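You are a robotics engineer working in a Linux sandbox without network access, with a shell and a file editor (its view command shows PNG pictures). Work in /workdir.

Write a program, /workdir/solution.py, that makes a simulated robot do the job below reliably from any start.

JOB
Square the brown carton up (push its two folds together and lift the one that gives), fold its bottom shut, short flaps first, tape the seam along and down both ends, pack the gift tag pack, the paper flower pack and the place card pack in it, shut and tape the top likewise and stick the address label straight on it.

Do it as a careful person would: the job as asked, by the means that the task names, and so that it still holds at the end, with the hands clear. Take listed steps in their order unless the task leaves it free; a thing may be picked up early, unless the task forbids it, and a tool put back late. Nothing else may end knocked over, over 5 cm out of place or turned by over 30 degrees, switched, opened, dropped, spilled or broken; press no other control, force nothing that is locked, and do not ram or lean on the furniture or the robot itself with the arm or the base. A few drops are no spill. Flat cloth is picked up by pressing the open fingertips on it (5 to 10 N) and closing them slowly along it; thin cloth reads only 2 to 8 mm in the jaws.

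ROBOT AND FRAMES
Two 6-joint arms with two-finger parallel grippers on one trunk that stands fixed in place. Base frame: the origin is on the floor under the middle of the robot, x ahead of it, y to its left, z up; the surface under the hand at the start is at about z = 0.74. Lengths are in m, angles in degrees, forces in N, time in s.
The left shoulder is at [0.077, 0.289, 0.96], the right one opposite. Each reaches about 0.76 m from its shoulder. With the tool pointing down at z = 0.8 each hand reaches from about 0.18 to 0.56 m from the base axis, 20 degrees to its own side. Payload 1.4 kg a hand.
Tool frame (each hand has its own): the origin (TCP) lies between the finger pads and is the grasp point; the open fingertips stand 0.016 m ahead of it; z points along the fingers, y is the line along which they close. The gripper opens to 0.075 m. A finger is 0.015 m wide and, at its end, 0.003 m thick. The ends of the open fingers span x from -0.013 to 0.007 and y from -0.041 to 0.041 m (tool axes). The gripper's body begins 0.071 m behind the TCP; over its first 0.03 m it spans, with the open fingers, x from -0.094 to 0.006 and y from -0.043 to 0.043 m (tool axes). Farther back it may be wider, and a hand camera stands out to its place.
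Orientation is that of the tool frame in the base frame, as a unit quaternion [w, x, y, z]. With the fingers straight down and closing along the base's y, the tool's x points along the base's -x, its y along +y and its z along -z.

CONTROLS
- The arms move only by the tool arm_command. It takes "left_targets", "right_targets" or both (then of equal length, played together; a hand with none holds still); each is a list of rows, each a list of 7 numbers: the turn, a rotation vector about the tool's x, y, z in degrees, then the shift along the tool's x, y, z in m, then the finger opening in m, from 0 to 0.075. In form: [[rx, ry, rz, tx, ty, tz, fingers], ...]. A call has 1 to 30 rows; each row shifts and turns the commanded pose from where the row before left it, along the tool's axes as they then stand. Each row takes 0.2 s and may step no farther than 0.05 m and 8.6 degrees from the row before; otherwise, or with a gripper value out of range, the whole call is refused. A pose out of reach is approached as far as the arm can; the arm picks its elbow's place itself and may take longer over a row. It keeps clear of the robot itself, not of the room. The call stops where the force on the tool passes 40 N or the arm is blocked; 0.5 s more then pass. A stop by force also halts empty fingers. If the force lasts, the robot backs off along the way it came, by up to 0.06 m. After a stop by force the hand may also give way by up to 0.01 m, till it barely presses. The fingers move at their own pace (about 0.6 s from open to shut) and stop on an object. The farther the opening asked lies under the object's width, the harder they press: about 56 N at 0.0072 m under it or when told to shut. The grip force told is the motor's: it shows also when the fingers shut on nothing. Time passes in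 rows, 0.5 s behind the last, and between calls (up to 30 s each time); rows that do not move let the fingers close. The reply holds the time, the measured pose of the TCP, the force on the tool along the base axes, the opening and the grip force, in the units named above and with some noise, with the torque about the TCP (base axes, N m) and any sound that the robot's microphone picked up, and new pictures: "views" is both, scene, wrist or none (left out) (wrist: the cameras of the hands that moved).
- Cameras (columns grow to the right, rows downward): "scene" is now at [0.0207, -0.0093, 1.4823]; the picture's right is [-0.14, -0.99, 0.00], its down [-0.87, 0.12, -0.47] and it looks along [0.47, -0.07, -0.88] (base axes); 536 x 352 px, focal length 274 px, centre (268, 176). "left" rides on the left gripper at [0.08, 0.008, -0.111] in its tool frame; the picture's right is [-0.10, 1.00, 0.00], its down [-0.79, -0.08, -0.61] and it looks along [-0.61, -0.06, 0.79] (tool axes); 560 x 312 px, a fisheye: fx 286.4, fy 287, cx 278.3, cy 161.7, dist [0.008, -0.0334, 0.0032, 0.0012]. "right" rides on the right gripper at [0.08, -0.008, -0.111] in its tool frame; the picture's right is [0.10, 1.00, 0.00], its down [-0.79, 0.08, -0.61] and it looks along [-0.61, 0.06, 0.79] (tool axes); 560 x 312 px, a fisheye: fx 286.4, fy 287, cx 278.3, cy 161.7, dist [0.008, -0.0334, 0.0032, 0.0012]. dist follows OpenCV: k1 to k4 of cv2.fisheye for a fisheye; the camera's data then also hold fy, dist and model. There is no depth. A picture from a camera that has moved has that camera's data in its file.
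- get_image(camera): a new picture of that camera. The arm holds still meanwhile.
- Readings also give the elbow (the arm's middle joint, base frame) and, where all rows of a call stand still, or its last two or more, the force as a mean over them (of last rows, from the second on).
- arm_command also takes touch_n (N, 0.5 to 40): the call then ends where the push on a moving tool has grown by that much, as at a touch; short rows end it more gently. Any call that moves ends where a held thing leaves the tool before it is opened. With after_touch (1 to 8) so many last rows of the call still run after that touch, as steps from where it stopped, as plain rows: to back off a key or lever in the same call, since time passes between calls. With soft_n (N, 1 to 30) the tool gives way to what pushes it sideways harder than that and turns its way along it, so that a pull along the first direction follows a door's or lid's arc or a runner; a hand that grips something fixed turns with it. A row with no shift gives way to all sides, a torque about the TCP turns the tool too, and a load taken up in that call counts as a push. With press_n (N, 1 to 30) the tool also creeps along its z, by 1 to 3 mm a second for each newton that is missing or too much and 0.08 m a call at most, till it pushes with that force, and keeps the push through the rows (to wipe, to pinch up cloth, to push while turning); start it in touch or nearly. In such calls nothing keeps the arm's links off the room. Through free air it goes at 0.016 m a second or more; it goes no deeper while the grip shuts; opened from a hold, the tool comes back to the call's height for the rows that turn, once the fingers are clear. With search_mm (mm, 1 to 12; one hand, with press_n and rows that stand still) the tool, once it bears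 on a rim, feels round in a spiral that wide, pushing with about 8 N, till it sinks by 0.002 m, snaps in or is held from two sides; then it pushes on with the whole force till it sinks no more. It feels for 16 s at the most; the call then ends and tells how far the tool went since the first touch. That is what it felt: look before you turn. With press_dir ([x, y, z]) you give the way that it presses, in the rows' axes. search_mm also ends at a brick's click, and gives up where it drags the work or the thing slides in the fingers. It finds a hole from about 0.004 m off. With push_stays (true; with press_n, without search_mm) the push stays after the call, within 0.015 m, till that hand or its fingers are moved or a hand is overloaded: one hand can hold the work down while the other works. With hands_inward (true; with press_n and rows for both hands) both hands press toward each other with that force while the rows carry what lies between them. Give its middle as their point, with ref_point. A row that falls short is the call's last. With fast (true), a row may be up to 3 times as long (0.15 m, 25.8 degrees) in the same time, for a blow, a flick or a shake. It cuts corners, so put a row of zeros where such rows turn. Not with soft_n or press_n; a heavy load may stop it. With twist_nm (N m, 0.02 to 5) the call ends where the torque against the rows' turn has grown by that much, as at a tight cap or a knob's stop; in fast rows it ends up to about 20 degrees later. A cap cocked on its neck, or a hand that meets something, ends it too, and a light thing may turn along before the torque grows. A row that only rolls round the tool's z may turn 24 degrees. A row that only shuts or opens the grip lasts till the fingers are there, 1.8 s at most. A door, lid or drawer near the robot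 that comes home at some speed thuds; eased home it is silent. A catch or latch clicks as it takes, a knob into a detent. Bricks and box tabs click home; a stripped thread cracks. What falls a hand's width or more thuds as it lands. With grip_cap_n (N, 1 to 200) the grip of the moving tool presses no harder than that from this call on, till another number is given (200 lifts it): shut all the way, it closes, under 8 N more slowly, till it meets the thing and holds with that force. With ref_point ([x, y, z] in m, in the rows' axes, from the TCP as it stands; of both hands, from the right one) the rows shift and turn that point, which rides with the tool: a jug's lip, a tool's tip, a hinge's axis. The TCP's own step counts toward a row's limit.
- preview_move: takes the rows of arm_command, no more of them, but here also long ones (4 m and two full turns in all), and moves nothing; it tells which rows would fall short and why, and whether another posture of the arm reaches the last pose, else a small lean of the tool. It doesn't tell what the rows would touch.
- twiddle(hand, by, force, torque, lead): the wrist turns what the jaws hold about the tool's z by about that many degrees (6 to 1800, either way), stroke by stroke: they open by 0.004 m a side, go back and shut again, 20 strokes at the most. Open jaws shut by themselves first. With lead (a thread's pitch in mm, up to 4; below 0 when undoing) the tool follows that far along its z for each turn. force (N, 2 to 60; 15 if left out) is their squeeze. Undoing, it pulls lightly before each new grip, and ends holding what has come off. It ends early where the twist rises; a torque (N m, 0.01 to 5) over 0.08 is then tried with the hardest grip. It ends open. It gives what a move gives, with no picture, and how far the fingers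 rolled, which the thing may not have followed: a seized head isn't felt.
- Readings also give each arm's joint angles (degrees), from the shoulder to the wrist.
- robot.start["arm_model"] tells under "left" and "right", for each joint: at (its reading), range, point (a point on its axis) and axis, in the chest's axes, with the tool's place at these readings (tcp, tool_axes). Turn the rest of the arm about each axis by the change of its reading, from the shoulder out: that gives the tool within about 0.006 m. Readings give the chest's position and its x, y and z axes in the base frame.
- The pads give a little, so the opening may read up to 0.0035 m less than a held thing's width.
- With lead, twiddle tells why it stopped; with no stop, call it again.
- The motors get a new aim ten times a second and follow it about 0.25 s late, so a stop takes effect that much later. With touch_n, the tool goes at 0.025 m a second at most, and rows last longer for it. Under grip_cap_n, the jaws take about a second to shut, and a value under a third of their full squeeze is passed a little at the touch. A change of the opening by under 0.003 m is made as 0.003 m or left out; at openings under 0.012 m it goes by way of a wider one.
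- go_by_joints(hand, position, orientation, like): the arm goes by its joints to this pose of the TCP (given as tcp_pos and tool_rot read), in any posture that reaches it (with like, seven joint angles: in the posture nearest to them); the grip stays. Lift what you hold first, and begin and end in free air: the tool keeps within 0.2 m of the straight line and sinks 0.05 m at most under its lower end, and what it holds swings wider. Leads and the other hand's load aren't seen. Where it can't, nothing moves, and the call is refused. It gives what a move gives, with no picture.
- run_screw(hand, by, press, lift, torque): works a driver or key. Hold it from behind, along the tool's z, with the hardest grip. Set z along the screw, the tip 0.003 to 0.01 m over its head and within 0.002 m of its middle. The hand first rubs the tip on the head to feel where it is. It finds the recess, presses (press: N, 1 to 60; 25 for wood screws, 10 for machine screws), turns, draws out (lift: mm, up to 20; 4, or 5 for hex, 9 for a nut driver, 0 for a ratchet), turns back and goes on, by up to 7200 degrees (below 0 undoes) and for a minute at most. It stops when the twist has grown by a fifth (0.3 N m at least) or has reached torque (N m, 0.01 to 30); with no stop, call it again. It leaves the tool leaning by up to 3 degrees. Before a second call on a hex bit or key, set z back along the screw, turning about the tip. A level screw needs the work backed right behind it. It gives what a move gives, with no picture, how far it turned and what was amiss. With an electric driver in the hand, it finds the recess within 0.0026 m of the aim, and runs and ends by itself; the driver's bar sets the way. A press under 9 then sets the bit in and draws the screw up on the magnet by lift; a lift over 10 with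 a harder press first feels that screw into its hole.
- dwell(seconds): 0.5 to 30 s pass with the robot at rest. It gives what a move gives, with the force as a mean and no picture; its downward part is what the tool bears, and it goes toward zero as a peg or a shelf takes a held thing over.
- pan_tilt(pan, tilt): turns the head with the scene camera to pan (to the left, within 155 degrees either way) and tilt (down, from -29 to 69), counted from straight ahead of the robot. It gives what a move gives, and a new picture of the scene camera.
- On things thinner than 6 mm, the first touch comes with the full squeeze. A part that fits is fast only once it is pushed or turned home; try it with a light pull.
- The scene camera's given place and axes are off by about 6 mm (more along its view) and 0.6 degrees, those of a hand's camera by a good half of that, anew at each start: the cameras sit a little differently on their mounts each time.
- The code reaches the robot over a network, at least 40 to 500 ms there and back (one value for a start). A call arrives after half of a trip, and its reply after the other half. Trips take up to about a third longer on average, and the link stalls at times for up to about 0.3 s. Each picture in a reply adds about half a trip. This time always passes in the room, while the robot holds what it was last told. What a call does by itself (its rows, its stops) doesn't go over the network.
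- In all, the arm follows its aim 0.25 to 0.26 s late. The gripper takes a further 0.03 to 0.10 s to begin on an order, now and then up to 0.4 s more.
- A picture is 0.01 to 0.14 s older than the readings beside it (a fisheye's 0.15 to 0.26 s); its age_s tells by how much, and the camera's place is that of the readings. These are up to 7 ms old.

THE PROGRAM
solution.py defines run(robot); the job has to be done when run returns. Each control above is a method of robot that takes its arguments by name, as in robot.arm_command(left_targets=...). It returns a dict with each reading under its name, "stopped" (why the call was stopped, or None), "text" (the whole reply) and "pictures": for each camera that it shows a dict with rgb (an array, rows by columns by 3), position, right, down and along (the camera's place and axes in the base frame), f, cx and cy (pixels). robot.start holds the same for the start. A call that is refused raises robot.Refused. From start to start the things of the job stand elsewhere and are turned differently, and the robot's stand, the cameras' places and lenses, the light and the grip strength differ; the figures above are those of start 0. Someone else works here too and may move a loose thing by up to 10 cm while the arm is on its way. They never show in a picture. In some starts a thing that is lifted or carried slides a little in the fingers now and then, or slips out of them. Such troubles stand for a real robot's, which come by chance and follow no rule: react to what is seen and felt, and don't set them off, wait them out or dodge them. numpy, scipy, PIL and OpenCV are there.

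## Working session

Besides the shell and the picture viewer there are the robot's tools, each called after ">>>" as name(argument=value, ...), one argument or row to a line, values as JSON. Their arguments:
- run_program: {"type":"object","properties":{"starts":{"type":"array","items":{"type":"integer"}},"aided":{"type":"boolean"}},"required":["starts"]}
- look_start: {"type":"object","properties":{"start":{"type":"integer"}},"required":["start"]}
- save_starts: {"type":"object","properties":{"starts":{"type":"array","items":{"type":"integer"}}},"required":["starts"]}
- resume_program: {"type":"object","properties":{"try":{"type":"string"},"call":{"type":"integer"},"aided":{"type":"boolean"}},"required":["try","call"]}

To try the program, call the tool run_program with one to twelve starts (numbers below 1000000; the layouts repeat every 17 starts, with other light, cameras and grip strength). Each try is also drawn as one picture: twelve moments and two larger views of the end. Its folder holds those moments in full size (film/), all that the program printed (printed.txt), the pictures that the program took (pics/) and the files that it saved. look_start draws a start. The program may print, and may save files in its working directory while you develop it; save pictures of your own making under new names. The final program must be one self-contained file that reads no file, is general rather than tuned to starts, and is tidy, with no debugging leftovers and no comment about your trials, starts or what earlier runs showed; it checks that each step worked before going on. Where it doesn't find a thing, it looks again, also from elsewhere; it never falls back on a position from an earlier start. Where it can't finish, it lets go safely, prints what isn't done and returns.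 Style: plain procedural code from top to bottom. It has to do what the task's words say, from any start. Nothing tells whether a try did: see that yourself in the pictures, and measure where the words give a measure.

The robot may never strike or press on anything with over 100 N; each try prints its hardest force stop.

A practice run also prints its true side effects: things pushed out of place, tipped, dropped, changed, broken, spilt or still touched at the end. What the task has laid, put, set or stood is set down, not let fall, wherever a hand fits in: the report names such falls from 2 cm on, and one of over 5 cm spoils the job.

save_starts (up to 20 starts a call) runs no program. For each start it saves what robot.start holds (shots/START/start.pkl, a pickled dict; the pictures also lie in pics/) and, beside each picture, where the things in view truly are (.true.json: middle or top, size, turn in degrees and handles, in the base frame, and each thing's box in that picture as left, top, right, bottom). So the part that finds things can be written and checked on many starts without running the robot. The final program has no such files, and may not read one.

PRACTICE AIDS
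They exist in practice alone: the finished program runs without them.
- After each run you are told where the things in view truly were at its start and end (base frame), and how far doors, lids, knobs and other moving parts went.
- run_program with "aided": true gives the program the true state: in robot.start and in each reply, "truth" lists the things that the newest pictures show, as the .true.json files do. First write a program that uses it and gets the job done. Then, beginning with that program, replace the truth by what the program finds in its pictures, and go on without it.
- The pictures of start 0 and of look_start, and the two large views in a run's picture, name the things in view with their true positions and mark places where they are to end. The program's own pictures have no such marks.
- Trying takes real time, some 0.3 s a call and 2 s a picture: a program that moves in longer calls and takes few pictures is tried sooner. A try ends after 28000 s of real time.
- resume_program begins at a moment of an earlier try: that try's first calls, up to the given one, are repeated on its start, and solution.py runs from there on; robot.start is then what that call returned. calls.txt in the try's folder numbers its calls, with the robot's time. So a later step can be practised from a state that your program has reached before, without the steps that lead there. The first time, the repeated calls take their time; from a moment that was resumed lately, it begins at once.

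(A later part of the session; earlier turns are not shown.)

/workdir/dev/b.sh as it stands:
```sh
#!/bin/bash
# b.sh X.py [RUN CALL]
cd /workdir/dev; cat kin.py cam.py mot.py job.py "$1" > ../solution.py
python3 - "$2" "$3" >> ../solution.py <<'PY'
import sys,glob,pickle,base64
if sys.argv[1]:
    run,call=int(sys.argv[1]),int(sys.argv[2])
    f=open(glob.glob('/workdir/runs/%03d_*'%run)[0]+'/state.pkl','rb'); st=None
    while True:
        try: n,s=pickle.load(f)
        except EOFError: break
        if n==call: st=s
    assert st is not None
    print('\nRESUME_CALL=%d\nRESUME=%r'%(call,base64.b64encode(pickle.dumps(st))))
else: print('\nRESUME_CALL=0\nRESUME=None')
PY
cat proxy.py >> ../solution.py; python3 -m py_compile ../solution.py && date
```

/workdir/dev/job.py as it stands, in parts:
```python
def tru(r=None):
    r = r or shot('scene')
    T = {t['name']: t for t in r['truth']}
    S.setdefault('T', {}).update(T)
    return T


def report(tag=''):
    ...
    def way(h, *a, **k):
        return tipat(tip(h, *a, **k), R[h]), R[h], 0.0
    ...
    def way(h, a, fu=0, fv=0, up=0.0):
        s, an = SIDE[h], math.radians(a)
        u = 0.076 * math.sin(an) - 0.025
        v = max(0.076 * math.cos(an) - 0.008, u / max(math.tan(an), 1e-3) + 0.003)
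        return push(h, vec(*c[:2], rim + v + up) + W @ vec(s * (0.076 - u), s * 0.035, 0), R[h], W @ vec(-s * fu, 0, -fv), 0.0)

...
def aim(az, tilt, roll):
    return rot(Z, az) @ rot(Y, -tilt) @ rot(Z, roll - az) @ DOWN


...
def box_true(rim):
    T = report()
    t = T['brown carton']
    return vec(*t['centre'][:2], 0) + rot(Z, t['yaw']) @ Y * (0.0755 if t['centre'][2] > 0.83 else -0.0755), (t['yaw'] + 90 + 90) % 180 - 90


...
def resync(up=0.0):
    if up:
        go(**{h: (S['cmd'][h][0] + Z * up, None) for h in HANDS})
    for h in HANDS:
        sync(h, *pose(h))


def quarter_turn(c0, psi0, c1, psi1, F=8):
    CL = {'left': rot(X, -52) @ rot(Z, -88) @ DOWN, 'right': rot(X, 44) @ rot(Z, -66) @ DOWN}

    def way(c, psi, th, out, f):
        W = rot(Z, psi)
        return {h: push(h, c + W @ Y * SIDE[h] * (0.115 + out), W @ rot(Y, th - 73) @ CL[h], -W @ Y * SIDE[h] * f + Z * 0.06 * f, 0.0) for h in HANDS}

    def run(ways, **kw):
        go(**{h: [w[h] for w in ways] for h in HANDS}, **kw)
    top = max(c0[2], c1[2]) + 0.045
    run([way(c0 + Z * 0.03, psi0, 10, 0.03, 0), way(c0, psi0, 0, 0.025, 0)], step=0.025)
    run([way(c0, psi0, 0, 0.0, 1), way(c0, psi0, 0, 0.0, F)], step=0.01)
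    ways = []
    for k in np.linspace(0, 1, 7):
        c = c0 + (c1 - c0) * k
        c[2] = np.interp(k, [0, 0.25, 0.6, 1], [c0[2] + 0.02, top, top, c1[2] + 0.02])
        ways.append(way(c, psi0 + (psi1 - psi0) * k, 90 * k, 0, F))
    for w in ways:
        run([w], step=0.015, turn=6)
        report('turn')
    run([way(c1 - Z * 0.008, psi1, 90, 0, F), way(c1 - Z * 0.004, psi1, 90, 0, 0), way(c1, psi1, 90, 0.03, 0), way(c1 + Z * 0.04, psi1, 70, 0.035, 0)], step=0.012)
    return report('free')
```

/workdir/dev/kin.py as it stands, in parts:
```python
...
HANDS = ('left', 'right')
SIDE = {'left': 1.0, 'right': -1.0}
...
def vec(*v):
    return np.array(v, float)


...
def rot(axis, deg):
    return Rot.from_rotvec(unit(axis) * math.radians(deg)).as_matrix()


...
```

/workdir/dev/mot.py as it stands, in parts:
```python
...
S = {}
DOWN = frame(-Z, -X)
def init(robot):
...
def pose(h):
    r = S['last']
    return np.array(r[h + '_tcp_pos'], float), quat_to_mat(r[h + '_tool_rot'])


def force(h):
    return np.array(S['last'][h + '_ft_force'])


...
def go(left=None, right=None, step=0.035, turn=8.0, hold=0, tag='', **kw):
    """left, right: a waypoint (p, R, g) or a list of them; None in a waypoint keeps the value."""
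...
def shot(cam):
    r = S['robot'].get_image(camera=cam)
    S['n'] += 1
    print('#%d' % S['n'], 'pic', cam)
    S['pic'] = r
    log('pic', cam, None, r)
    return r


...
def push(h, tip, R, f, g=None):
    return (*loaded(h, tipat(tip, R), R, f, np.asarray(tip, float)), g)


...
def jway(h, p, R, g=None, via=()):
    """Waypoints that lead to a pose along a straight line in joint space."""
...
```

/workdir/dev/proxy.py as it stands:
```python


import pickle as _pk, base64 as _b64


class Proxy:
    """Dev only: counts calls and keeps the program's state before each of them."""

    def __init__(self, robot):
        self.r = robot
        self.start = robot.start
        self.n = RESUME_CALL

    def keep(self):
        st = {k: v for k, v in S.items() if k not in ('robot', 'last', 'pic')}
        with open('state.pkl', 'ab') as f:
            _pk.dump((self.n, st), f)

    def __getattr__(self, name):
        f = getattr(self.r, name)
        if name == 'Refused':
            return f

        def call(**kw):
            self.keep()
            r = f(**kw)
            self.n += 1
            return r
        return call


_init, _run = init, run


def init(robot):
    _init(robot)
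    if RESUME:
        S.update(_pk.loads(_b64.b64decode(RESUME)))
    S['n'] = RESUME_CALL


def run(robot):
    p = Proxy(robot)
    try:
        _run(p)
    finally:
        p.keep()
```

>>> resume_program(
  try="runs/044_start0",
  call=168,
  aided=true,
)

```text
start 0: the program ran to its end; ended at 385 s after 23 calls; force stops 0; side effects: none; picture: runs/051_start0/film.png
truly, at the start (base frame, m): brown carton middle [0.417, -0.15, 0.742], turned -90.0 degrees; gift tag pack middle [0.37, 0.026, 0.752], turned 28.0 degrees; brown carton inside top [0.377, -0.15, 0.818], turned -90.0 degrees; paper flower pack middle [0.328, 0.137, 0.757], turned -158.0 degrees; place card pack middle [0.443, 0.137, 0.755], turned -147.0 degrees; address label middle [0.544, 0.1, 0.815], turned -90.0 degrees; brown carton front bottom flap middle [0.333, -0.15, 0.742], turned to 0.0 degrees (shut 90.0, open 0.0); brown carton left bottom flap middle [0.337, -0.115, 0.748], turned to 0.0 degrees (shut 90.0, open 0.0); brown carton back bottom flap middle [0.333, -0.3, 0.751], turned to 0.0 degrees (shut 90.0, open 0.0); brown carton left wall middle [0.417, -0.115, 0.748], turned to 2.0 degrees (shut 90.0, open 0.0); brown carton back wall middle [0.417, -0.3, 0.751], turned to 178.0 degrees (shut 90.0, open 0.0); brown carton front top flap middle [0.501, -0.15, 0.742], turned to 0.0 degrees (shut 90.0, open 0.0); brown carton left top flap middle [0.497, -0.115, 0.748], turned to 0.0 degrees (shut 90.0, open 0.0); brown carton back top flap middle [0.501, -0.3, 0.751], turned to 0.0 degrees (shut 90.0, open 0.0); label feeder middle [0.577, 0.1, 0.777], turned -90.0 degrees; blue tape gun middle [0.457, -0.515, 0.769], turned 0.0 degrees
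truly, at the end (base frame, m): brown carton middle [0.485, -0.176, 0.861], turned 92.0 degrees; gift tag pack middle [0.37, 0.026, 0.752], turned 28.0 degrees; brown carton inside top [0.408, -0.178, 0.901], turned 92.0 degrees; paper flower pack middle [0.328, 0.137, 0.757], turned -158.0 degrees; place card pack middle [0.443, 0.137, 0.755], turned -147.0 degrees; address label middle [0.544, 0.1, 0.815], turned -90.0 degrees; brown carton right wall middle [0.405, -0.063, 0.861], turned to 87.4 degrees (shut 90.0, open 0.0); brown carton left wall middle [0.411, -0.287, 0.861], turned to 87.4 degrees (shut 90.0, open 0.0); brown carton right top flap middle [0.405, -0.064, 0.782], turned to 1.2 degrees (shut 90.0, open 0.0); brown carton right bottom flap middle [0.405, -0.102, 0.903], turned to 90.2 degrees (shut 90.0, open 0.0); brown carton left bottom flap middle [0.412, -0.249, 0.902], turned to 92.3 degrees (shut 90.0, open 0.0); brown carton left top flap middle [0.411, -0.288, 0.782], turned to -1.2 degrees (shut 90.0, open 0.0); brown carton front bottom flap middle [0.447, -0.177, 0.907], turned to 90.0 degrees (shut 90.0, open 0.0); brown carton back bottom flap middle [0.37, -0.173, 0.907], turned to 89.9 degrees (shut 90.0, open 0.0); brown carton front top flap middle [0.483, -0.176, 0.778], turned to 3.5 degrees (shut 90.0, open 0.0); brown carton back wall middle [0.331, -0.174, 0.861], turned to 92.6 degrees (shut 90.0, open 0.0)
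truly, parts that move: brown carton front bottom flap turns from 90 (shut) to 0 (open) degrees: 0 at the start, 0 to 90.1 on the way, 90 at the end; brown carton left bottom flap turns from 90 (shut) to 0 (open) degrees: 0 at the start, 0 to 92.4 on the way, 92.3 at the end; brown carton back bottom flap turns from 90 (shut) to 0 (open) degrees: 0 at the start, 0 to 90 on the way, 89.9 at the end; brown carton left wall turns from 90 (shut) to 0 (open) degrees: 2 at the start, 2 to 87.4 on the way, 87.4 at the end; brown carton back wall turns from 90 (shut) to 0 (open) degrees: 178 at the start, 92.6 to 178 on the way, 92.6 at the end; brown carton front top flap turns from 90 (shut) to 0 (open) degrees: 0 at the start, 0 to 18.2 on the way, 3.5 at the end; brown carton left top flap turns from 90 (shut) to 0 (open) degrees: 0 at the start, -1.2 to 0 on the way, -1.2 at the end; brown carton back top flap turns from 90 (shut) to 0 (open) degrees: 0 at the start, 0 to 4.2 on the way, 4.2 at the end
7, -1.8] g 0.0 42.7
#177 pic scene
    turn wall [87.4] [0.492, -0.173, 0.877] 94.0 89 in [0.416, -0.178, 0.918] bB 90 fB 90 lB 92 rB 90 bT 3 fT 1 lT -0 rT -0 []
#178 t375  l [ 0.404 -0.054  0.894] e [  8.  19. -16.] [4. 1. 5.] F [-1.1, 9.1, -3.2] g 0.0 43.2
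#178 t375  r [ 0.412 -0.307  0.895] e [  7. -11.  -7.] [-4. -1. -2.] F [-1.0, -7.1, -0.1] g 0.0 42.9
#179 pic scene
    turn wall [87.4] [0.466, -0.176, 0.863] 94.0 90 in [0.389, -0.182, 0.902] bB 90 fB 90 lB 92 rB 90 fT 1 lT -0 rT -0 []
#180 t376  l [ 0.414 -0.056  0.904] e [  8.  19. -19.] [4. 1. 5.] F [-0.8, 9.1, -2.7] g 0.0 43.1
#180 t376  r [ 0.416 -0.307  0.907] e [  8. -11.  -7.] [-4. -2. -1.] F [-2.6, -6.6, 0.6] g 0.0 42.9
#181 pic scene
    turn wall [87.4] [0.465, -0.178, 0.863] 94.0 90 in [0.388, -0.182, 0.902] bB 90 fB 90 lB 92 rB 90 bT 4 fT 1 lT -0 rT -0 []
#182 t377  l [ 0.422 -0.06   0.909] e [  5.  17. -15.] [4. 1. 4.] F [-4.0, 11.0, 1.0] g 0.0 43.0
#182 t377  r [ 0.417 -0.306  0.912] e [ 6. -8. -4.] [-3. -2. -0.] F [0.2, -8.4, 0.9] g 0.0 42.9
#183 pic scene
    turn wall [87.4] [0.463, -0.182, 0.861] 92.0 90 in [0.386, -0.185, 0.901] bB 90 fB 90 lB 92 rB 90 bT 4 fT 1 lT -0 rT -0 []
#184 t379  l [ 0.429 -0.06   0.899] e [  2.  18. -14.] [5. 1. 3.] F [-4.1, 10.8, -0.1] g 0.0 42.9
#184 t379  r [ 0.42  -0.306  0.911] e [ 5. -6.  2.] [-1. -2. -0.] F [-2.5, -6.6, 4.5] g 0.0 42.4
#185 pic scene
    turn wall [87.4] [0.463, -0.182, 0.861] 92.0 90 in [0.386, -0.185, 0.901] bB 90 fB 90 lB 92 rB 90 fT 1 lT -0 rT -0 []
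#186 t380  l [ 0.435 -0.06   0.872] e [ -1.  20. -14.] [6. 2. 3.] F [-6.2, 12.4, 0.3] g 0.0 43.0
#186 t380  r [ 0.425 -0.304  0.905] e [ 5. -2. 20.] [ 4. -1. -3.] F [-3.6, -13.8, 14.1] g 0.0 43.0
#187 pic scene
    turn wall [87.4] [0.464, -0.181, 0.861] 92.0 90 in [0.387, -0.183, 0.901] bB 90 fB 90 lB 92 rB 90 fT 1 lT -0 rT -0 []
#188 t381  l [ 0.442 -0.059  0.844] e [ -2.  22. -15.] [7. 2. 3.] F [-7.0, 13.6, 0.7] g 0.0 43.1
#188 t381  r [ 0.449 -0.302  0.897] e [24.  3. 37.] [ 8. -5. -7.] F [-2.9, -11.8, 24.3] g 0.0 42.8
#189 pic scene
    turn wall [87.4] [0.489, -0.179, 0.857] 92.0 88 in [0.413, -0.182, 0.899] bB 90 fB 90 lB 92 rB 90 fT 18 lT -0 rT -0 []
#190 t385  l [ 0.442 -0.027  0.866] e [-2.  1. -1.] [-0.  0.  0.] F [4.1, -0.5, -1.2] g 0.0 42.7
#190 t385  r [ 0.414 -0.349  0.867] e [-1.  2. -1.] [-0.  0. -0.] F [3.9, -2.7, -1.8] g 0.0 42.6
#191 pic scene
    free wall [87.4] [0.485, -0.176, 0.861] 92.0 90 in [0.408, -0.178, 0.901] bB 90 fB 90 lB 92 rB 90 fT 4 lT -1 rT 1 []
```

```bash
cd /workdir; python3 dev/v.py last 3 1.4 s1:7@130,60,480,290
```

```text
/workdir/runs/051_start0 10 (1467, 644)
```

View /workdir/pics/a.png

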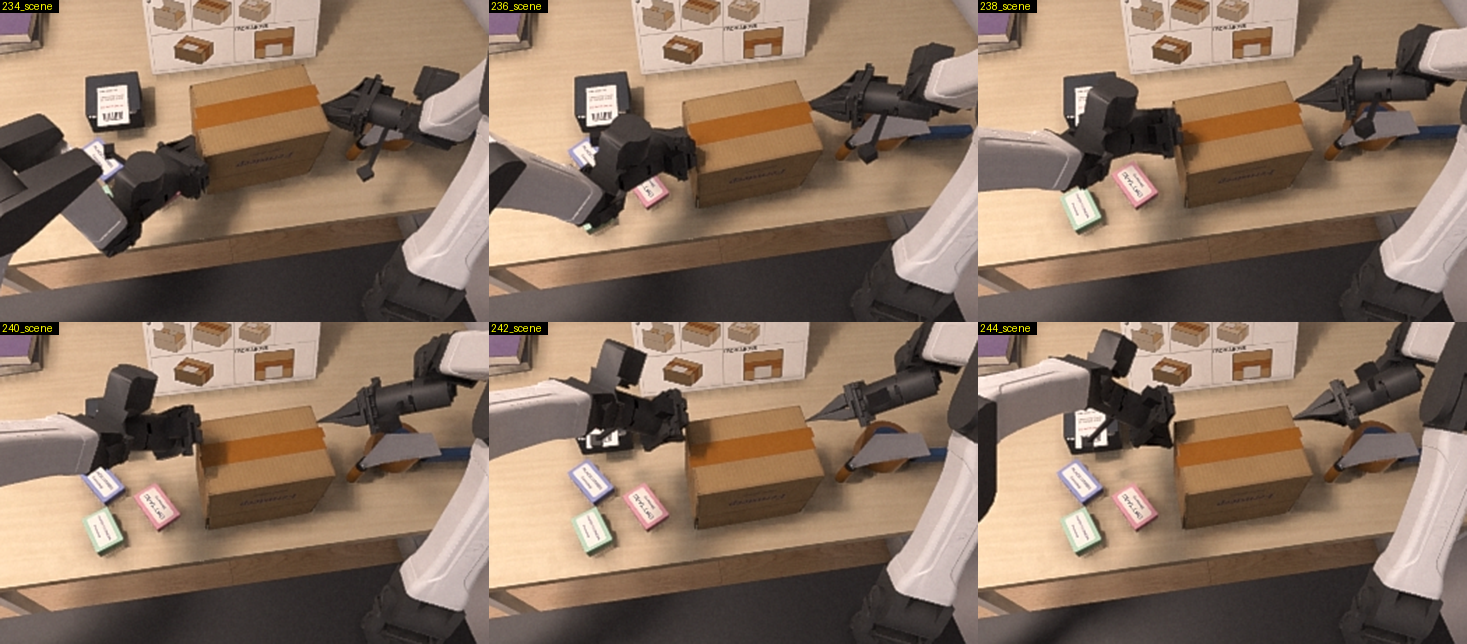

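```bash
cd /workdir; python3 - <<'E'
s=open('dev/job.py').read()
s=s.replace("""    for w in ways:
        run([w], step=0.015, turn=6)
        report('turn')
    run([way(c1 - Z * 0.008""","""    run(ways[:3], step=0.015, turn=6)
    if report('30')['brown carton']['tilt'] in (0, 1, 2, 88, 89, 90):
        run([way(c0 + Z * 0.045, psi0, 30, 0.03, 0)])
        return S['T']
    run(ways[3:], step=0.015, turn=6)
    report('turned')
    run([way(c1 - Z * 0.008""")
open('dev/job.py','w').write(s)
E
cat > dev/q1.py <<'E'


def run(robot):
    init(robot); S['quiet'] = 1
    rim = 0.907
    resync(0.07)
    c, psi = box_true(rim)
    print(c, psi)
    CL = {'left': rot(X, -52) @ rot(Z, -88) @ DOWN, 'right': rot(X, 44) @ rot(Z, -66) @ DOWN}
    go(**{h: jway(h, c + Y * SIDE[h] * 0.17 + Z * 0.96, rot(Y, -40) @ CL[h], 0.0) for h in HANDS}, step=0.045, turn=8.5)
    for k in range(5):
        t = S['T']['brown carton']
        psi = (t['yaw'] + 180) % 180 - 90
        if t['tilt'] > 45 and t['centre'][2] < 0.83:
            break
        if t['tilt'] > 45:
            c, psi = box_true(rim)
            quarter_turn(c + Z * 0.85, psi, vec(0.42, -0.19, 0.817), -5)
        else:
            c = vec(*t['centre'][:2], 0.817) + rot(Z, psi) @ X * -0.01
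            quarter_turn(c, psi, vec(0.41, -0.19, 0.799), -5)
    report()
E
dev/b.sh q1.py 44 168
```

```text
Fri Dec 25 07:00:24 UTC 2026
```

>>> resume_program(
  try="runs/044_start0",
  call=168,
  aided=true,
)

```text
start 0: the program ran to its end; ended at 408 s after 39 calls; force stops 0; side effects: none; picture: runs/052_start0/film.png
truly, at the start (base frame, m): brown carton middle [0.417, -0.15, 0.742], turned -90.0 degrees; gift tag pack middle [0.37, 0.026, 0.752], turned 28.0 degrees; brown carton inside top [0.377, -0.15, 0.818], turned -90.0 degrees; paper flower pack middle [0.328, 0.137, 0.757], turned -158.0 degrees; place card pack middle [0.443, 0.137, 0.755], turned -147.0 degrees; address label middle [0.544, 0.1, 0.815], turned -90.0 degrees; brown carton front bottom flap middle [0.333, -0.15, 0.742], turned to 0.0 degrees (shut 90.0, open 0.0); brown carton left bottom flap middle [0.337, -0.115, 0.748], turned to 0.0 degrees (shut 90.0, open 0.0); brown carton back bottom flap middle [0.333, -0.3, 0.751], turned to 0.0 degrees (shut 90.0, open 0.0); brown carton left wall middle [0.417, -0.115, 0.748], turned to 2.0 degrees (shut 90.0, open 0.0); brown carton back wall middle [0.417, -0.3, 0.751], turned to 178.0 degrees (shut 90.0, open 0.0); brown carton front top flap middle [0.501, -0.15, 0.742], turned to 0.0 degrees (shut 90.0, open 0.0); brown carton left top flap middle [0.497, -0.115, 0.748], turned to 0.0 degrees (shut 90.0, open 0.0); brown carton back top flap middle [0.501, -0.3, 0.751], turned to 0.0 degrees (shut 90.0, open 0.0); label feeder middle [0.577, 0.1, 0.777], turned -90.0 degrees; blue tape gun middle [0.457, -0.515, 0.769], turned 0.0 degrees
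truly, at the end (base frame, m): brown carton middle [0.386, -0.17, 0.861], turned 97.0 degrees; gift tag pack middle [0.37, 0.026, 0.752], turned 28.0 degrees; brown carton inside top [0.31, -0.18, 0.901], turned 97.0 degrees; place card pack middle [0.443, 0.137, 0.755], turned -147.0 degrees; address label middle [0.544, 0.1, 0.815], turned -90.0 degrees; brown carton right wall middle [0.296, -0.065, 0.861], turned to 87.4 degrees (shut 90.0, open 0.0); brown carton left wall middle [0.322, -0.287, 0.861], turned to 87.4 degrees (shut 90.0, open 0.0); brown carton left bottom flap middle [0.32, -0.249, 0.902], turned to 92.2 degrees (shut 90.0, open 0.0); brown carton right bottom flap middle [0.299, -0.103, 0.903], turned to 89.8 degrees (shut 90.0, open 0.0); brown carton right top flap middle [0.296, -0.065, 0.782], turned to 0.1 degrees (shut 90.0, open 0.0); brown carton left top flap middle [0.322, -0.287, 0.782], turned to 0.1 degrees (shut 90.0, open 0.0); brown carton front bottom flap middle [0.348, -0.175, 0.907], turned to 90.0 degrees (shut 90.0, open 0.0); brown carton back bottom flap middle [0.271, -0.178, 0.907], turned to 89.9 degrees (shut 90.0, open 0.0); brown carton back wall middle [0.233, -0.182, 0.861], turned to 92.6 degrees (shut 90.0, open 0.0); brown carton back top flap middle [0.235, -0.182, 0.778], turned to 3.6 degrees (shut 90.0, open 0.0); brown carton front top flap middle [0.385, -0.171, 0.778], turned to 1.3 degrees (shut 90.0, open 0.0)
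truly, parts that move: brown carton front bottom flap turns from 90 (shut) to 0 (open) degrees: 0 at the start, 0 to 90.1 on the way, 90 at the end; brown carton left bottom flap turns from 90 (shut) to 0 (open) degrees: 0 at the start, 0 to 92.4 on the way, 92.2 at the end; brown carton back bottom flap turns from 90 (shut) to 0 (open) degrees: 0 at the start, 0 to 90 on the way, 89.9 at the end; brown carton left wall turns from 90 (shut) to 0 (open) degrees: 2 at the start, 2 to 87.4 on the way, 87.4 at the end; brown carton back wall turns from 90 (shut) to 0 (open) degrees: 178 at the start, 92.6 to 178 on the way, 92.6 at the end; brown carton front top flap turns from 90 (shut) to 0 (open) degrees: 0 at the start, 0 to 1.7 on the way, 1.3 at the end; brown carton left top flap turns from 90 (shut) to 0 (open) degrees: 0 at the start, 0 to 0.1 on the way, 0.1 at the end; brown carton back top flap turns from 90 (shut) to 0 (open) degrees: 0 at the start, 0 to 4.2 on the way, 3.6 at the end
.  41. 147. -88.  97. -73.]
#184 pic scene
    30 wall [87.4] [0.432, -0.18, 0.863] 95.0 90 in [0.355, -0.185, 0.902] bB 90 fB 90 lB 92 rB 90 bT 4 fT 1 lT -0 rT -0 []
#186 pic scene
     wall [87.4] [0.432, -0.179, 0.861] 95.0 90 in [0.355, -0.185, 0.901] bB 90 fB 90 lB 92 rB 90 bT 4 fT 1 lT -0 rT -0 []
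   !! reach left -3.4 [ 61.  41. 150. -90. 102. -72.]
     left hand out of reach, approached as far as the arm can: row 5 (row 5: joint 4 at its end (1 is at the shoulder); short by 0.004 m and 1.0 degrees)
   !! reach left -1.1 [ 63.  41. 144. -88.  99. -72.]
#190 pic scene
    30 wall [87.4] [0.407, -0.183, 0.862] 96.0 90 in [0.331, -0.19, 0.902] bB 90 fB 90 lB 92 rB 90 fT 1 lT -0 rT -0 []
#192 pic scene
     wall [87.4] [0.408, -0.182, 0.861] 96.0 90 in [0.331, -0.19, 0.901] bB 90 fB 90 lB 92 rB 90 bT 4 fT 1 lT -0 rT -0 []
   !! reach left -4.2 [ 67.  41. 152. -91. 109. -71.]
     left hand out of reach, approached as far as the arm can: row 5 (row 5: joint 4 at its end (1 is at the shoulder); short by 0.005 m and 1.0 degrees)
   !! reach left -1.7 [ 69.  41. 146. -89. 105. -71.]
#196 pic scene
    30 wall [87.4] [0.396, -0.184, 0.867] 96.0 91 in [0.319, -0.19, 0.905] bB 90 fB 90 lB 92 rB 90 bT 4 fT 1 lT -0 rT -0 []
#198 pic scene
    turned wall [87.4] [0.386, -0.17, 0.861] 97.0 90 in [0.31, -0.18, 0.901] bB 90 fB 90 lB 92 rB 90 fT 1 lT 0 rT 0 []
#200 pic scene
    free wall [87.4] [0.386, -0.17, 0.861] 97.0 90 in [0.31, -0.18, 0.901] fB 90 lB 92 rB 90 fT 1 lT 0 rT 0 []
#201 pic scene
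     wall [87.4] [0.386, -0.17, 0.861] 97.0 90 in [0.31, -0.18, 0.901] fB 90 lB 92 rB 90 fT 1 lT 0 rT 0 []
   !! reach left -7.3 [ 72.  40. 155. -94. 115. -70.]
     left hand out of reach, approached as far as the arm can: row 10 (row 10: joint 4 at its end (1 is at the shoulder); short by 0.009 m and 3.0 degrees)
   !! reach left -4.4 [ 73.  40. 149. -91. 111. -69.]
     right hand out of reach, approached as far as the arm can: row 1 (row 1: the arm would meet the robot's body; short by 0.006 m and 0.0 degrees)
   !! reach left -0.3 [ 72.  35. 154. -87. 114. -68.]
     right hand out of reach, approached as far as the arm can: row 1 (row 1: the arm would meet the robot's body; short by 0.011 m and 1.0 degrees)
#205 pic scene
    30 wall [87.4] [0.386, -0.17, 0.861] 97.0 90 in [0.31, -0.18, 0.901] bB 90 fB 90 lB 92 rB 90 bT 4 lT 0 rT 0 []
#207 pic scene
     wall [87.4] [0.386, -0.17, 0.861] 97.0 90 in [0.31, -0.18, 0.901] bB 90 fB 90 lB 92 rB 90 bT 4 fT 1 lT 0 rT 0 []
```

```bash
cd /workdir; cat > dev/q2.py <<'E'


def run(robot):
    init(robot); S['quiet'] = 1
    rim = 0.907
    resync(0.07)
    c, psi = box_true(rim)
    CL = {'left': rot(X, -52) @ rot(Z, -88) @ DOWN, 'right': rot(X, 44) @ rot(Z, -66) @ DOWN}
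    go(**{h: jway(h, c + Y * SIDE[h] * 0.17 + Z * 0.96, rot(Y, -40) @ CL[h], 0.0) for h in HANDS}, step=0.045, turn=8.5)
    def way(c, psi, th, out, f):
        W = rot(Z, psi)
        return {h: push(h, c + W @ Y * SIDE[h] * (0.115 + out), W @ rot(Y, th - 73) @ CL[h], -W @ Y * SIDE[h] * f + Z * 0.06 * f, 0.0) for h in HANDS}
    def run(ways, **kw):
        go(**{h: [w[h] for w in ways] for h in HANDS}, **kw)
    def rep(tag):
        T = tru(); t = T['brown carton']
        print(tag, t['centre'], t['yaw'], t['tilt'], [(pose(h)[0] + pose(h)[1][:, 2] * 0.016).round(3) for h in HANDS], force('left'), force('right'))
    c0 = c + Z * 0.85
    F = 8
    run([way(c0 + Z * 0.03, psi, 10, 0.03, 0), way(c0, psi, 0, 0.025, 0)], step=0.025)
    run([way(c0, psi, 0, 0.0, 1), way(c0, psi, 0, 0.0, F)], step=0.01)
    rep('clasp')
    run([way(c0 + Z * 0.02, psi, 0, 0.0, F)], step=0.01); rep('2cm')
    run([way(c0 + Z * 0.045, psi, 0, 0.0, F)], step=0.01); rep('4cm')
    robot.dwell(seconds=2); rep('wait')
    for th in (3, 6, 12, 20, 30, 45):
        run([way(c0 + Z * 0.045, psi, th, 0.0, F)], turn=3); rep(th)
E
sed -i "s/    print('#%d' % S\['n'\], 'pic', cam)/    S.get('quiet') == 2 or print('#%d' % S['n'], 'pic', cam)/" dev/mot.py; sed -i "s/S\['quiet'\] = 1/S['quiet'] = 2/" dev/q2.py; dev/b.sh q2.py 44 168
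```

```text
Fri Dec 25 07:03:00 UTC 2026
```

>>> resume_program(
  try="runs/044_start0",
  call=168,
  aided=true,
)

```text
start 0: the program ran to its end; ended at 386 s after 26 calls; force stops 0; side effects: order carton right is still touched; order carton left is still touched; picture: runs/053_start0/film.png
truly, at the start (base frame, m): brown carton middle [0.417, -0.15, 0.742], turned -90.0 degrees; gift tag pack middle [0.37, 0.026, 0.752], turned 28.0 degrees; brown carton inside top [0.377, -0.15, 0.818], turned -90.0 degrees; paper flower pack middle [0.328, 0.137, 0.757], turned -158.0 degrees; place card pack middle [0.443, 0.137, 0.755], turned -147.0 degrees; address label middle [0.544, 0.1, 0.815], turned -90.0 degrees; brown carton front bottom flap middle [0.333, -0.15, 0.742], turned to 0.0 degrees (shut 90.0, open 0.0); brown carton left bottom flap middle [0.337, -0.115, 0.748], turned to 0.0 degrees (shut 90.0, open 0.0); brown carton back bottom flap middle [0.333, -0.3, 0.751], turned to 0.0 degrees (shut 90.0, open 0.0); brown carton left wall middle [0.417, -0.115, 0.748], turned to 2.0 degrees (shut 90.0, open 0.0); brown carton back wall middle [0.417, -0.3, 0.751], turned to 178.0 degrees (shut 90.0, open 0.0); brown carton front top flap middle [0.501, -0.15, 0.742], turned to 0.0 degrees (shut 90.0, open 0.0); brown carton left top flap middle [0.497, -0.115, 0.748], turned to 0.0 degrees (shut 90.0, open 0.0); brown carton back top flap middle [0.501, -0.3, 0.751], turned to 0.0 degrees (shut 90.0, open 0.0); label feeder middle [0.577, 0.1, 0.777], turned -90.0 degrees; blue tape gun middle [0.457, -0.515, 0.769], turned 0.0 degrees
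truly, at the end (base frame, m): brown carton middle [0.47, -0.172, 0.862], turned 96.0 degrees; gift tag pack middle [0.37, 0.026, 0.752], turned 28.0 degrees; brown carton inside top [0.394, -0.18, 0.902], turned 96.0 degrees; paper flower pack middle [0.328, 0.137, 0.757], turned -158.0 degrees; place card pack middle [0.443, 0.137, 0.755], turned -147.0 degrees; address label middle [0.544, 0.1, 0.815], turned -90.0 degrees; brown carton right wall middle [0.381, -0.066, 0.861], turned to 87.4 degrees (shut 90.0, open 0.0); brown carton left wall middle [0.405, -0.288, 0.864], turned to 87.4 degrees (shut 90.0, open 0.0); brown carton left bottom flap middle [0.403, -0.25, 0.903], turned to 92.4 degrees (shut 90.0, open 0.0); brown carton right bottom flap middle [0.384, -0.104, 0.903], turned to 90.3 degrees (shut 90.0, open 0.0); brown carton right top flap middle [0.381, -0.067, 0.781], turned to -0.0 degrees (shut 90.0, open 0.0); brown carton front bottom flap middle [0.432, -0.176, 0.908], turned to 90.0 degrees (shut 90.0, open 0.0); brown carton left top flap middle [0.405, -0.289, 0.784], turned to -0.0 degrees (shut 90.0, open 0.0); brown carton back bottom flap middle [0.354, -0.178, 0.908], turned to 89.9 degrees (shut 90.0, open 0.0); brown carton back wall middle [0.317, -0.182, 0.862], turned to 92.6 degrees (shut 90.0, open 0.0); brown carton front top flap middle [0.469, -0.173, 0.779], turned to 1.1 degrees (shut 90.0, open 0.0)
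truly, parts that move: brown carton front bottom flap turns from 90 (shut) to 0 (open) degrees: 0 at the start, 0 to 90.1 on the way, 90 at the end; brown carton left bottom flap turns from 90 (shut) to 0 (open) degrees: 0 at the start, 0 to 92.4 on the way, 92.4 at the end; brown carton back bottom flap turns from 90 (shut) to 0 (open) degrees: 0 at the start, 0 to 90 on the way, 89.9 at the end; brown carton left wall turns from 90 (shut) to 0 (open) degrees: 2 at the start, 2 to 87.4 on the way, 87.4 at the end; brown carton back wall turns from 90 (shut) to 0 (open) degrees: 178 at the start, 92.6 to 178 on the way, 92.6 at the end; brown carton front top flap turns from 90 (shut) to 0 (open) degrees: 0 at the start, 0 to 1.7 on the way, 1.1 at the end; brown carton left top flap turns from 90 (shut) to 0 (open) degrees: 0 at the start, 0 to 0 on the way, -0 at the end; brown carton back top flap turns from 90 (shut) to 0 (open) degrees: 0 at the start, 0 to 3.8 on the way, 3.8 at the end
     wall [87.4] [0.491, -0.173, 0.861] 94.0 90 in [0.414, -0.179, 0.901] bB 90 fB 90 lB 92 rB 90 bT 3 lT -0 rT -0 []
clasp [0.493, -0.174, 0.862] 94.0 90 [array([ 0.409, -0.064,  0.854]), array([ 0.423, -0.292,  0.852])] [-2.3 11.3 -1.7] [ 3.4 -9.4 -2.6]
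2cm [0.492, -0.173, 0.877] 94.0 89 [array([ 0.406, -0.064,  0.867]), array([ 0.423, -0.292,  0.872])] [ 0.7  6.8 -3.7] [ 2.1 -8.1 -1.5]
4cm [0.491, -0.173, 0.901] 94.0 89 [array([ 0.407, -0.064,  0.89 ]), array([ 0.423, -0.292,  0.896])] [-1.1  8.5 -3. ] [ 0.9 -5.7 -3. ]
wait [0.491, -0.174, 0.901] 94.0 89 [array([ 0.407, -0.064,  0.89 ]), array([ 0.423, -0.292,  0.896])] [-1.1  8.5 -3. ] [ 0.9 -5.7 -3. ]
3 [0.492, -0.173, 0.9] 94.0 87 [array([ 0.407, -0.063,  0.891]), array([ 0.423, -0.292,  0.897])] [-0.6  8.3 -3.1] [ 1.8 -7.  -2.5]
6 [0.492, -0.173, 0.897] 94.0 84 [array([ 0.406, -0.064,  0.893]), array([ 0.424, -0.292,  0.897])] [ 0.2  7.2 -4.2] [ 2.3 -8.3 -0.6]
12 [0.47, -0.172, 0.862] 96.0 90 [array([ 0.409, -0.064,  0.897]), array([ 0.423, -0.292,  0.898])] [-1.2  8.   2.7] [-0.5 -7.7 -0.2]
20 [0.47, -0.172, 0.862] 96.0 90 [array([ 0.409, -0.065,  0.899]), array([ 0.424, -0.292,  0.898])] [-0.9  8.5 -2.6] [-0.7 -6.3  0.4]
30 [0.47, -0.172, 0.862] 96.0 90 [array([ 0.41 , -0.066,  0.899]), array([ 0.424, -0.293,  0.899])] [ 0.2  9.3 -2. ] [  1.4 -10.3  -0.5]
45 [0.47, -0.172, 0.862] 96.0 90 [array([ 0.409, -0.066,  0.899]), array([ 0.423, -0.292,  0.898])] [-2.8  8.8 -2.7] [-1.7 -6.6 -0.1]
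```

```bash
cd /workdir; cat > dev/q2.py <<'E'


def run(robot):
    init(robot); S['quiet'] = 2
    rim = 0.907
    resync(0.07)
    c, psi = box_true(rim)
    CL = {'left': rot(X, -52) @ rot(Z, -88) @ DOWN, 'right': rot(X, 44) @ rot(Z, -66) @ DOWN}
    go(**{h: jway(h, c + Y * SIDE[h] * 0.17 + Z * 0.96, rot(Y, -40) @ CL[h], 0.0) for h in HANDS}, step=0.045, turn=8.5)
    def way(c, psi, th, out, f):
        W = rot(Z, psi)
        return {h: push(h, c + W @ Y * SIDE[h] * (0.115 + out), W @ rot(Y, th - 73) @ CL[h], -W @ Y * SIDE[h] * f + Z * 0.06 * f, g) for h in HANDS}
    def run(ways, **kw):
        go(**{h: [w[h] for w in ways] for h in HANDS}, **kw)
    def rep(tag):
        T = tru(); t = T['brown carton']
        print(tag, t['centre'], t['yaw'], t['tilt'], [(pose(h)[0] + pose(h)[1][:, 2] * 0.016).round(3) for h in HANDS])
        return vec(*t['centre'][:2], 0) + rot(Z, t['yaw']) @ Y * 0.0755, t['yaw'] % 180 - 90
    for name, L, t0, t1, F, g in (('left62', 62, 0, 20, 8, 0.0), ('th30', 52, 30, 50, 8, 0.0), ('back', 52, 25, 5, 8, 0.0), ('open', 52, 5, 25, 8, 0.02), ('F14', 52, 0, 20, 14, 0.0)):
        CL['left'] = rot(X, -L) @ rot(Z, -88) @ DOWN
        c0 = c + Z * 0.85
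        c1 = vec(0.44, -0.18, 0.895)
        run([way(c0, psi, t0, 0.025, 0)], step=0.025)
        run([way(c0, psi, t0, 0.0, 1), way(c0, psi, t0, 0.0, F), way(c0 + Z * 0.045, psi, t0, 0.0, F), way(c1, 0, t0, 0.0, F)], step=0.015)
        rep(name + ' up')
        run([way(c1, 0, t1, 0.0, F)], turn=4); rep(name + ' turned')
        run([way(c1, 0, t0, 0.0, F), way(c1 - Z * 0.045, 0, t0, 0.0, F), way(c1 - Z * 0.045, 0, t0, 0.0, 0), way(c1 - Z * 0.045, 0, t0, 0.025, 0)], step=0.015)
        c, psi = rep(name + ' down')
E
dev/b.sh q2.py 44 168
```

```text
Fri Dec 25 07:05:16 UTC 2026
```

>>> resume_program(
  try="runs/044_start0",
  call=168,
  aided=true,
)

```text
start 0: the program ran to its end; ended at 414 s after 40 calls; force stops 0; side effects: none; picture: runs/054_start0/film.png
truly, at the start (base frame, m): brown carton middle [0.417, -0.15, 0.742], turned -90.0 degrees; gift tag pack middle [0.37, 0.026, 0.752], turned 28.0 degrees; brown carton inside top [0.377, -0.15, 0.818], turned -90.0 degrees; paper flower pack middle [0.328, 0.137, 0.757], turned -158.0 degrees; place card pack middle [0.443, 0.137, 0.755], turned -147.0 degrees; address label middle [0.544, 0.1, 0.815], turned -90.0 degrees; brown carton front bottom flap middle [0.333, -0.15, 0.742], turned to 0.0 degrees (shut 90.0, open 0.0); brown carton left bottom flap middle [0.337, -0.115, 0.748], turned to 0.0 degrees (shut 90.0, open 0.0); brown carton back bottom flap middle [0.333, -0.3, 0.751], turned to 0.0 degrees (shut 90.0, open 0.0); brown carton left wall middle [0.417, -0.115, 0.748], turned to 2.0 degrees (shut 90.0, open 0.0); brown carton back wall middle [0.417, -0.3, 0.751], turned to 178.0 degrees (shut 90.0, open 0.0); brown carton front top flap middle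 [0.501, -0.15, 0.742], turned to 0.0 degrees (shut 90.0, open 0.0); brown carton left top flap middle [0.497, -0.115, 0.748], turned to 0.0 degrees (shut 90.0, open 0.0); brown carton back top flap middle [0.501, -0.3, 0.751], turned to 0.0 degrees (shut 90.0, open 0.0); label feeder middle [0.577, 0.1, 0.777], turned -90.0 degrees; blue tape gun middle [0.457, -0.515, 0.769], turned 0.0 degrees
truly, at the end (base frame, m): brown carton middle [0.497, -0.178, 0.861], turned 93.0 degrees; gift tag pack middle [0.37, 0.026, 0.752], turned 28.0 degrees; brown carton inside top [0.421, -0.182, 0.901], turned 93.0 degrees; place card pack middle [0.443, 0.137, 0.755], turned -147.0 degrees; address label middle [0.544, 0.1, 0.815], turned -90.0 degrees; brown carton left wall middle [0.426, -0.29, 0.861], turned to 87.4 degrees (shut 90.0, open 0.0); brown carton right wall middle [0.415, -0.067, 0.861], turned to 87.4 degrees (shut 90.0, open 0.0); brown carton right top flap middle [0.415, -0.067, 0.782], turned to 0.0 degrees (shut 90.0, open 0.0); brown carton left top flap middle [0.426, -0.29, 0.782], turned to -0.0 degrees (shut 90.0, open 0.0); brown carton left bottom flap middle [0.425, -0.252, 0.902], turned to 92.0 degrees (shut 90.0, open 0.0); brown carton right bottom flap middle [0.415, -0.105, 0.903], turned to 89.8 degrees (shut 90.0, open 0.0); brown carton front bottom flap middle [0.459, -0.18, 0.907], turned to 90.0 degrees (shut 90.0, open 0.0); brown carton back bottom flap middle [0.382, -0.177, 0.907], turned to 89.8 degrees (shut 90.0, open 0.0); brown carton front top flap middle [0.496, -0.178, 0.778], turned to 1.3 degrees (shut 90.0, open 0.0); brown carton back wall middle [0.344, -0.179, 0.861], turned to 92.6 degrees (shut 90.0, open 0.0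); brown carton back top flap middle [0.345, -0.179, 0.778], turned to 1.7 degrees (shut 90.0, open 0.0)
truly, parts that move: brown carton front bottom flap turns from 90 (shut) to 0 (open) degrees: 0 at the start, 0 to 90.1 on the way, 90 at the end; brown carton left bottom flap turns from 90 (shut) to 0 (open) degrees: 0 at the start, 0 to 92.4 on the way, 92 at the end; brown carton back bottom flap turns from 90 (shut) to 0 (open) degrees: 0 at the start, 0 to 90 on the way, 89.8 at the end; brown carton left wall turns from 90 (shut) to 0 (open) degrees: 2 at the start, 2 to 87.4 on the way, 87.4 at the end; brown carton back wall turns from 90 (shut) to 0 (open) degrees: 178 at the start, 92.6 to 178 on the way, 92.6 at the end; brown carton front top flap turns from 90 (shut) to 0 (open) degrees: 0 at the start, 0 to 1.7 on the way, 1.3 at the end; brown carton left top flap turns from 90 (shut) to 0 (open) degrees: 0 at the start, 0 to 0 on the way, -0 at the end; brown carton back top flap turns from 90 (shut) to 0 (open) degrees: 0 at the start, 0 to 3.6 on the way, 1.7 at the end
     wall [87.4] [0.491, -0.173, 0.861] 94.0 90 in [0.414, -0.179, 0.901] bB 90 fB 90 lB 92 rB 90 bT 3 lT -0 rT -0 []
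   !! reach left -3.3 [ 44.  44. 144. -90.  75. -75.]
     left hand out of reach, approached as far as the arm can: row 5 (row 5: joint 4 at its end (1 is at the shoulder); short by 0.003 m and 1.0 degrees)
   !! reach left -1.6 [ 47.  45. 139. -89.  73. -75.]
left62 up [0.516, -0.18, 0.904] 90.0 90 [array([ 0.439, -0.065,  0.893]), array([ 0.438, -0.293,  0.896])]
left62 turned [0.525, -0.176, 0.862] 93.0 90 [array([ 0.439, -0.066,  0.897]), array([ 0.44 , -0.293,  0.897])]
left62 down [0.533, -0.179, 0.861] 92.0 90 [array([ 0.44 , -0.041,  0.85 ]), array([ 0.44 , -0.319,  0.85 ])]
th30 up [0.532, -0.175, 0.862] 93.0 90 [array([ 0.441, -0.066,  0.896]), array([ 0.439, -0.293,  0.897])]
th30 turned [0.532, -0.178, 0.861] 92.0 90 [array([ 0.442, -0.068,  0.9  ]), array([ 0.438, -0.291,  0.901])]
th30 down [0.534, -0.169, 0.861] 93.0 90 [array([ 0.438, -0.041,  0.848]), array([ 0.441, -0.317,  0.852])]
back up [0.53, -0.173, 0.861] 93.0 90 [array([ 0.441, -0.064,  0.895]), array([ 0.439, -0.291,  0.895])]
back turned [0.529, -0.177, 0.861] 93.0 90 [array([ 0.44 , -0.066,  0.896]), array([ 0.44 , -0.294,  0.895])]
back down [0.529, -0.177, 0.861] 92.0 90 [array([ 0.439, -0.04 ,  0.849]), array([ 0.44 , -0.321,  0.848])]
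open up [0.518, -0.18, 0.9] 90.0 89 [array([ 0.44 , -0.066,  0.893]), array([ 0.443, -0.297,  0.892])]
open turned [0.527, -0.176, 0.867] 91.0 90 [array([ 0.442, -0.064,  0.896]), array([ 0.439, -0.292,  0.898])]
open down [0.533, -0.18, 0.861] 89.0 90 [array([ 0.438, -0.039,  0.848]), array([ 0.44 , -0.318,  0.847])]
F14 up [0.517, -0.179, 0.903] 90.0 89 [array([ 0.437, -0.068,  0.891]), array([ 0.438, -0.292,  0.896])]
F14 turned [0.491, -0.177, 0.863] 92.0 90 [array([ 0.441, -0.068,  0.902]), array([ 0.439, -0.291,  0.899])]
F14 down [0.497, -0.178, 0.861] 93.0 90 [array([ 0.44 , -0.038,  0.848]), array([ 0.44 , -0.318,  0.849])]
```

```bash
cd /workdir; cat > dev/q2.py <<'E'


def run(robot):
    init(robot); S['quiet'] = 2
    rim = 0.907
    resync(0.07)
    c, psi = box_true(rim)
    CL = {'left': rot(X, -52) @ rot(Z, -88) @ DOWN, 'right': rot(X, 44) @ rot(Z, -66) @ DOWN}
    go(**{h: jway(h, c + Y * SIDE[h] * 0.17 + Z * 0.96, rot(Y, -40) @ CL[h], 0.0) for h in HANDS}, step=0.045, turn=8.5)
    def way(c, psi, out, f):
        W = rot(Z, psi)
        return {h: push(h, c + W @ Y * SIDE[h] * (0.115 + out), W @ RS[h], -W @ Y * SIDE[h] * f + Z * 0.06 * f, g if h == 'left' else 0.0) for h in HANDS}
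    def run(ways, **kw):
        go(**{h: [w[h] for w in ways] for h in HANDS}, **kw)
    def rep(tag):
        T = tru(); t = T['brown carton']
        print(tag, t['centre'], t['yaw'], t['tilt'], [(pose(h)[0] + pose(h)[1][:, 2] * 0.016).round(3) for h in HANDS], force('left')[2], force('right')[2])
        return vec(*t['centre'][:2], 0) + rot(Z, t['yaw']) @ Y * 0.0755, t['yaw'] % 180 - 90
    A = {'left': rot(Y, -12) @ rot(X, -62) @ rot(Z, -90) @ DOWN, 'right': aim(60, 45, 0)}
    C = lambda th: {h: rot(Y, th - 73) @ CL[h] for h in HANDS}
    F = 9
    for name, RS, g, d in (('E', C(0), 0.0, vec(0, 0, 0.85)), ('C', C(30), 0.0, vec(0, 0, 0.828)), ('D', C(30), 0.0, vec(0.045, 0, 0.87)), ('A', A, 0.0, vec(0, 0, 0.85)), ('A2', A, 0.0, vec(0, 0, 0.885))):
        c0 = c + d
        c1 = vec(0.43, -0.18, 0.045) + d
        run([way(c0, psi, 0.025, 0)], step=0.025)
        run([way(c0, psi, 0.0, 1), way(c0, psi, 0.0, F), way(c0 + Z * 0.02, psi, 0.0, F)], step=0.015)
        rep(name + ' 2cm')
        run([way(c0 + Z * 0.045, psi, 0.0, F)], step=0.015)
        rep(name + ' 4cm')
        run([way(c1 + X * 0.03, 0, 0.0, F), way(c1 - Y * 0.03, 0, 0.0, F), way(c1, 0, 0.0, F)], step=0.015); rep(name + ' moved')
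        run([way(c1 - Z * 0.045, 0, 0.0, F), way(c1 - Z * 0.045, 0, 0.0, 0), way(c1 - Z * 0.045, 0, 0.025, 0)], step=0.015)
        c, psi = rep(name + ' down')
E
dev/b.sh q2.py 44 168
```

```text
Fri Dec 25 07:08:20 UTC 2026
```

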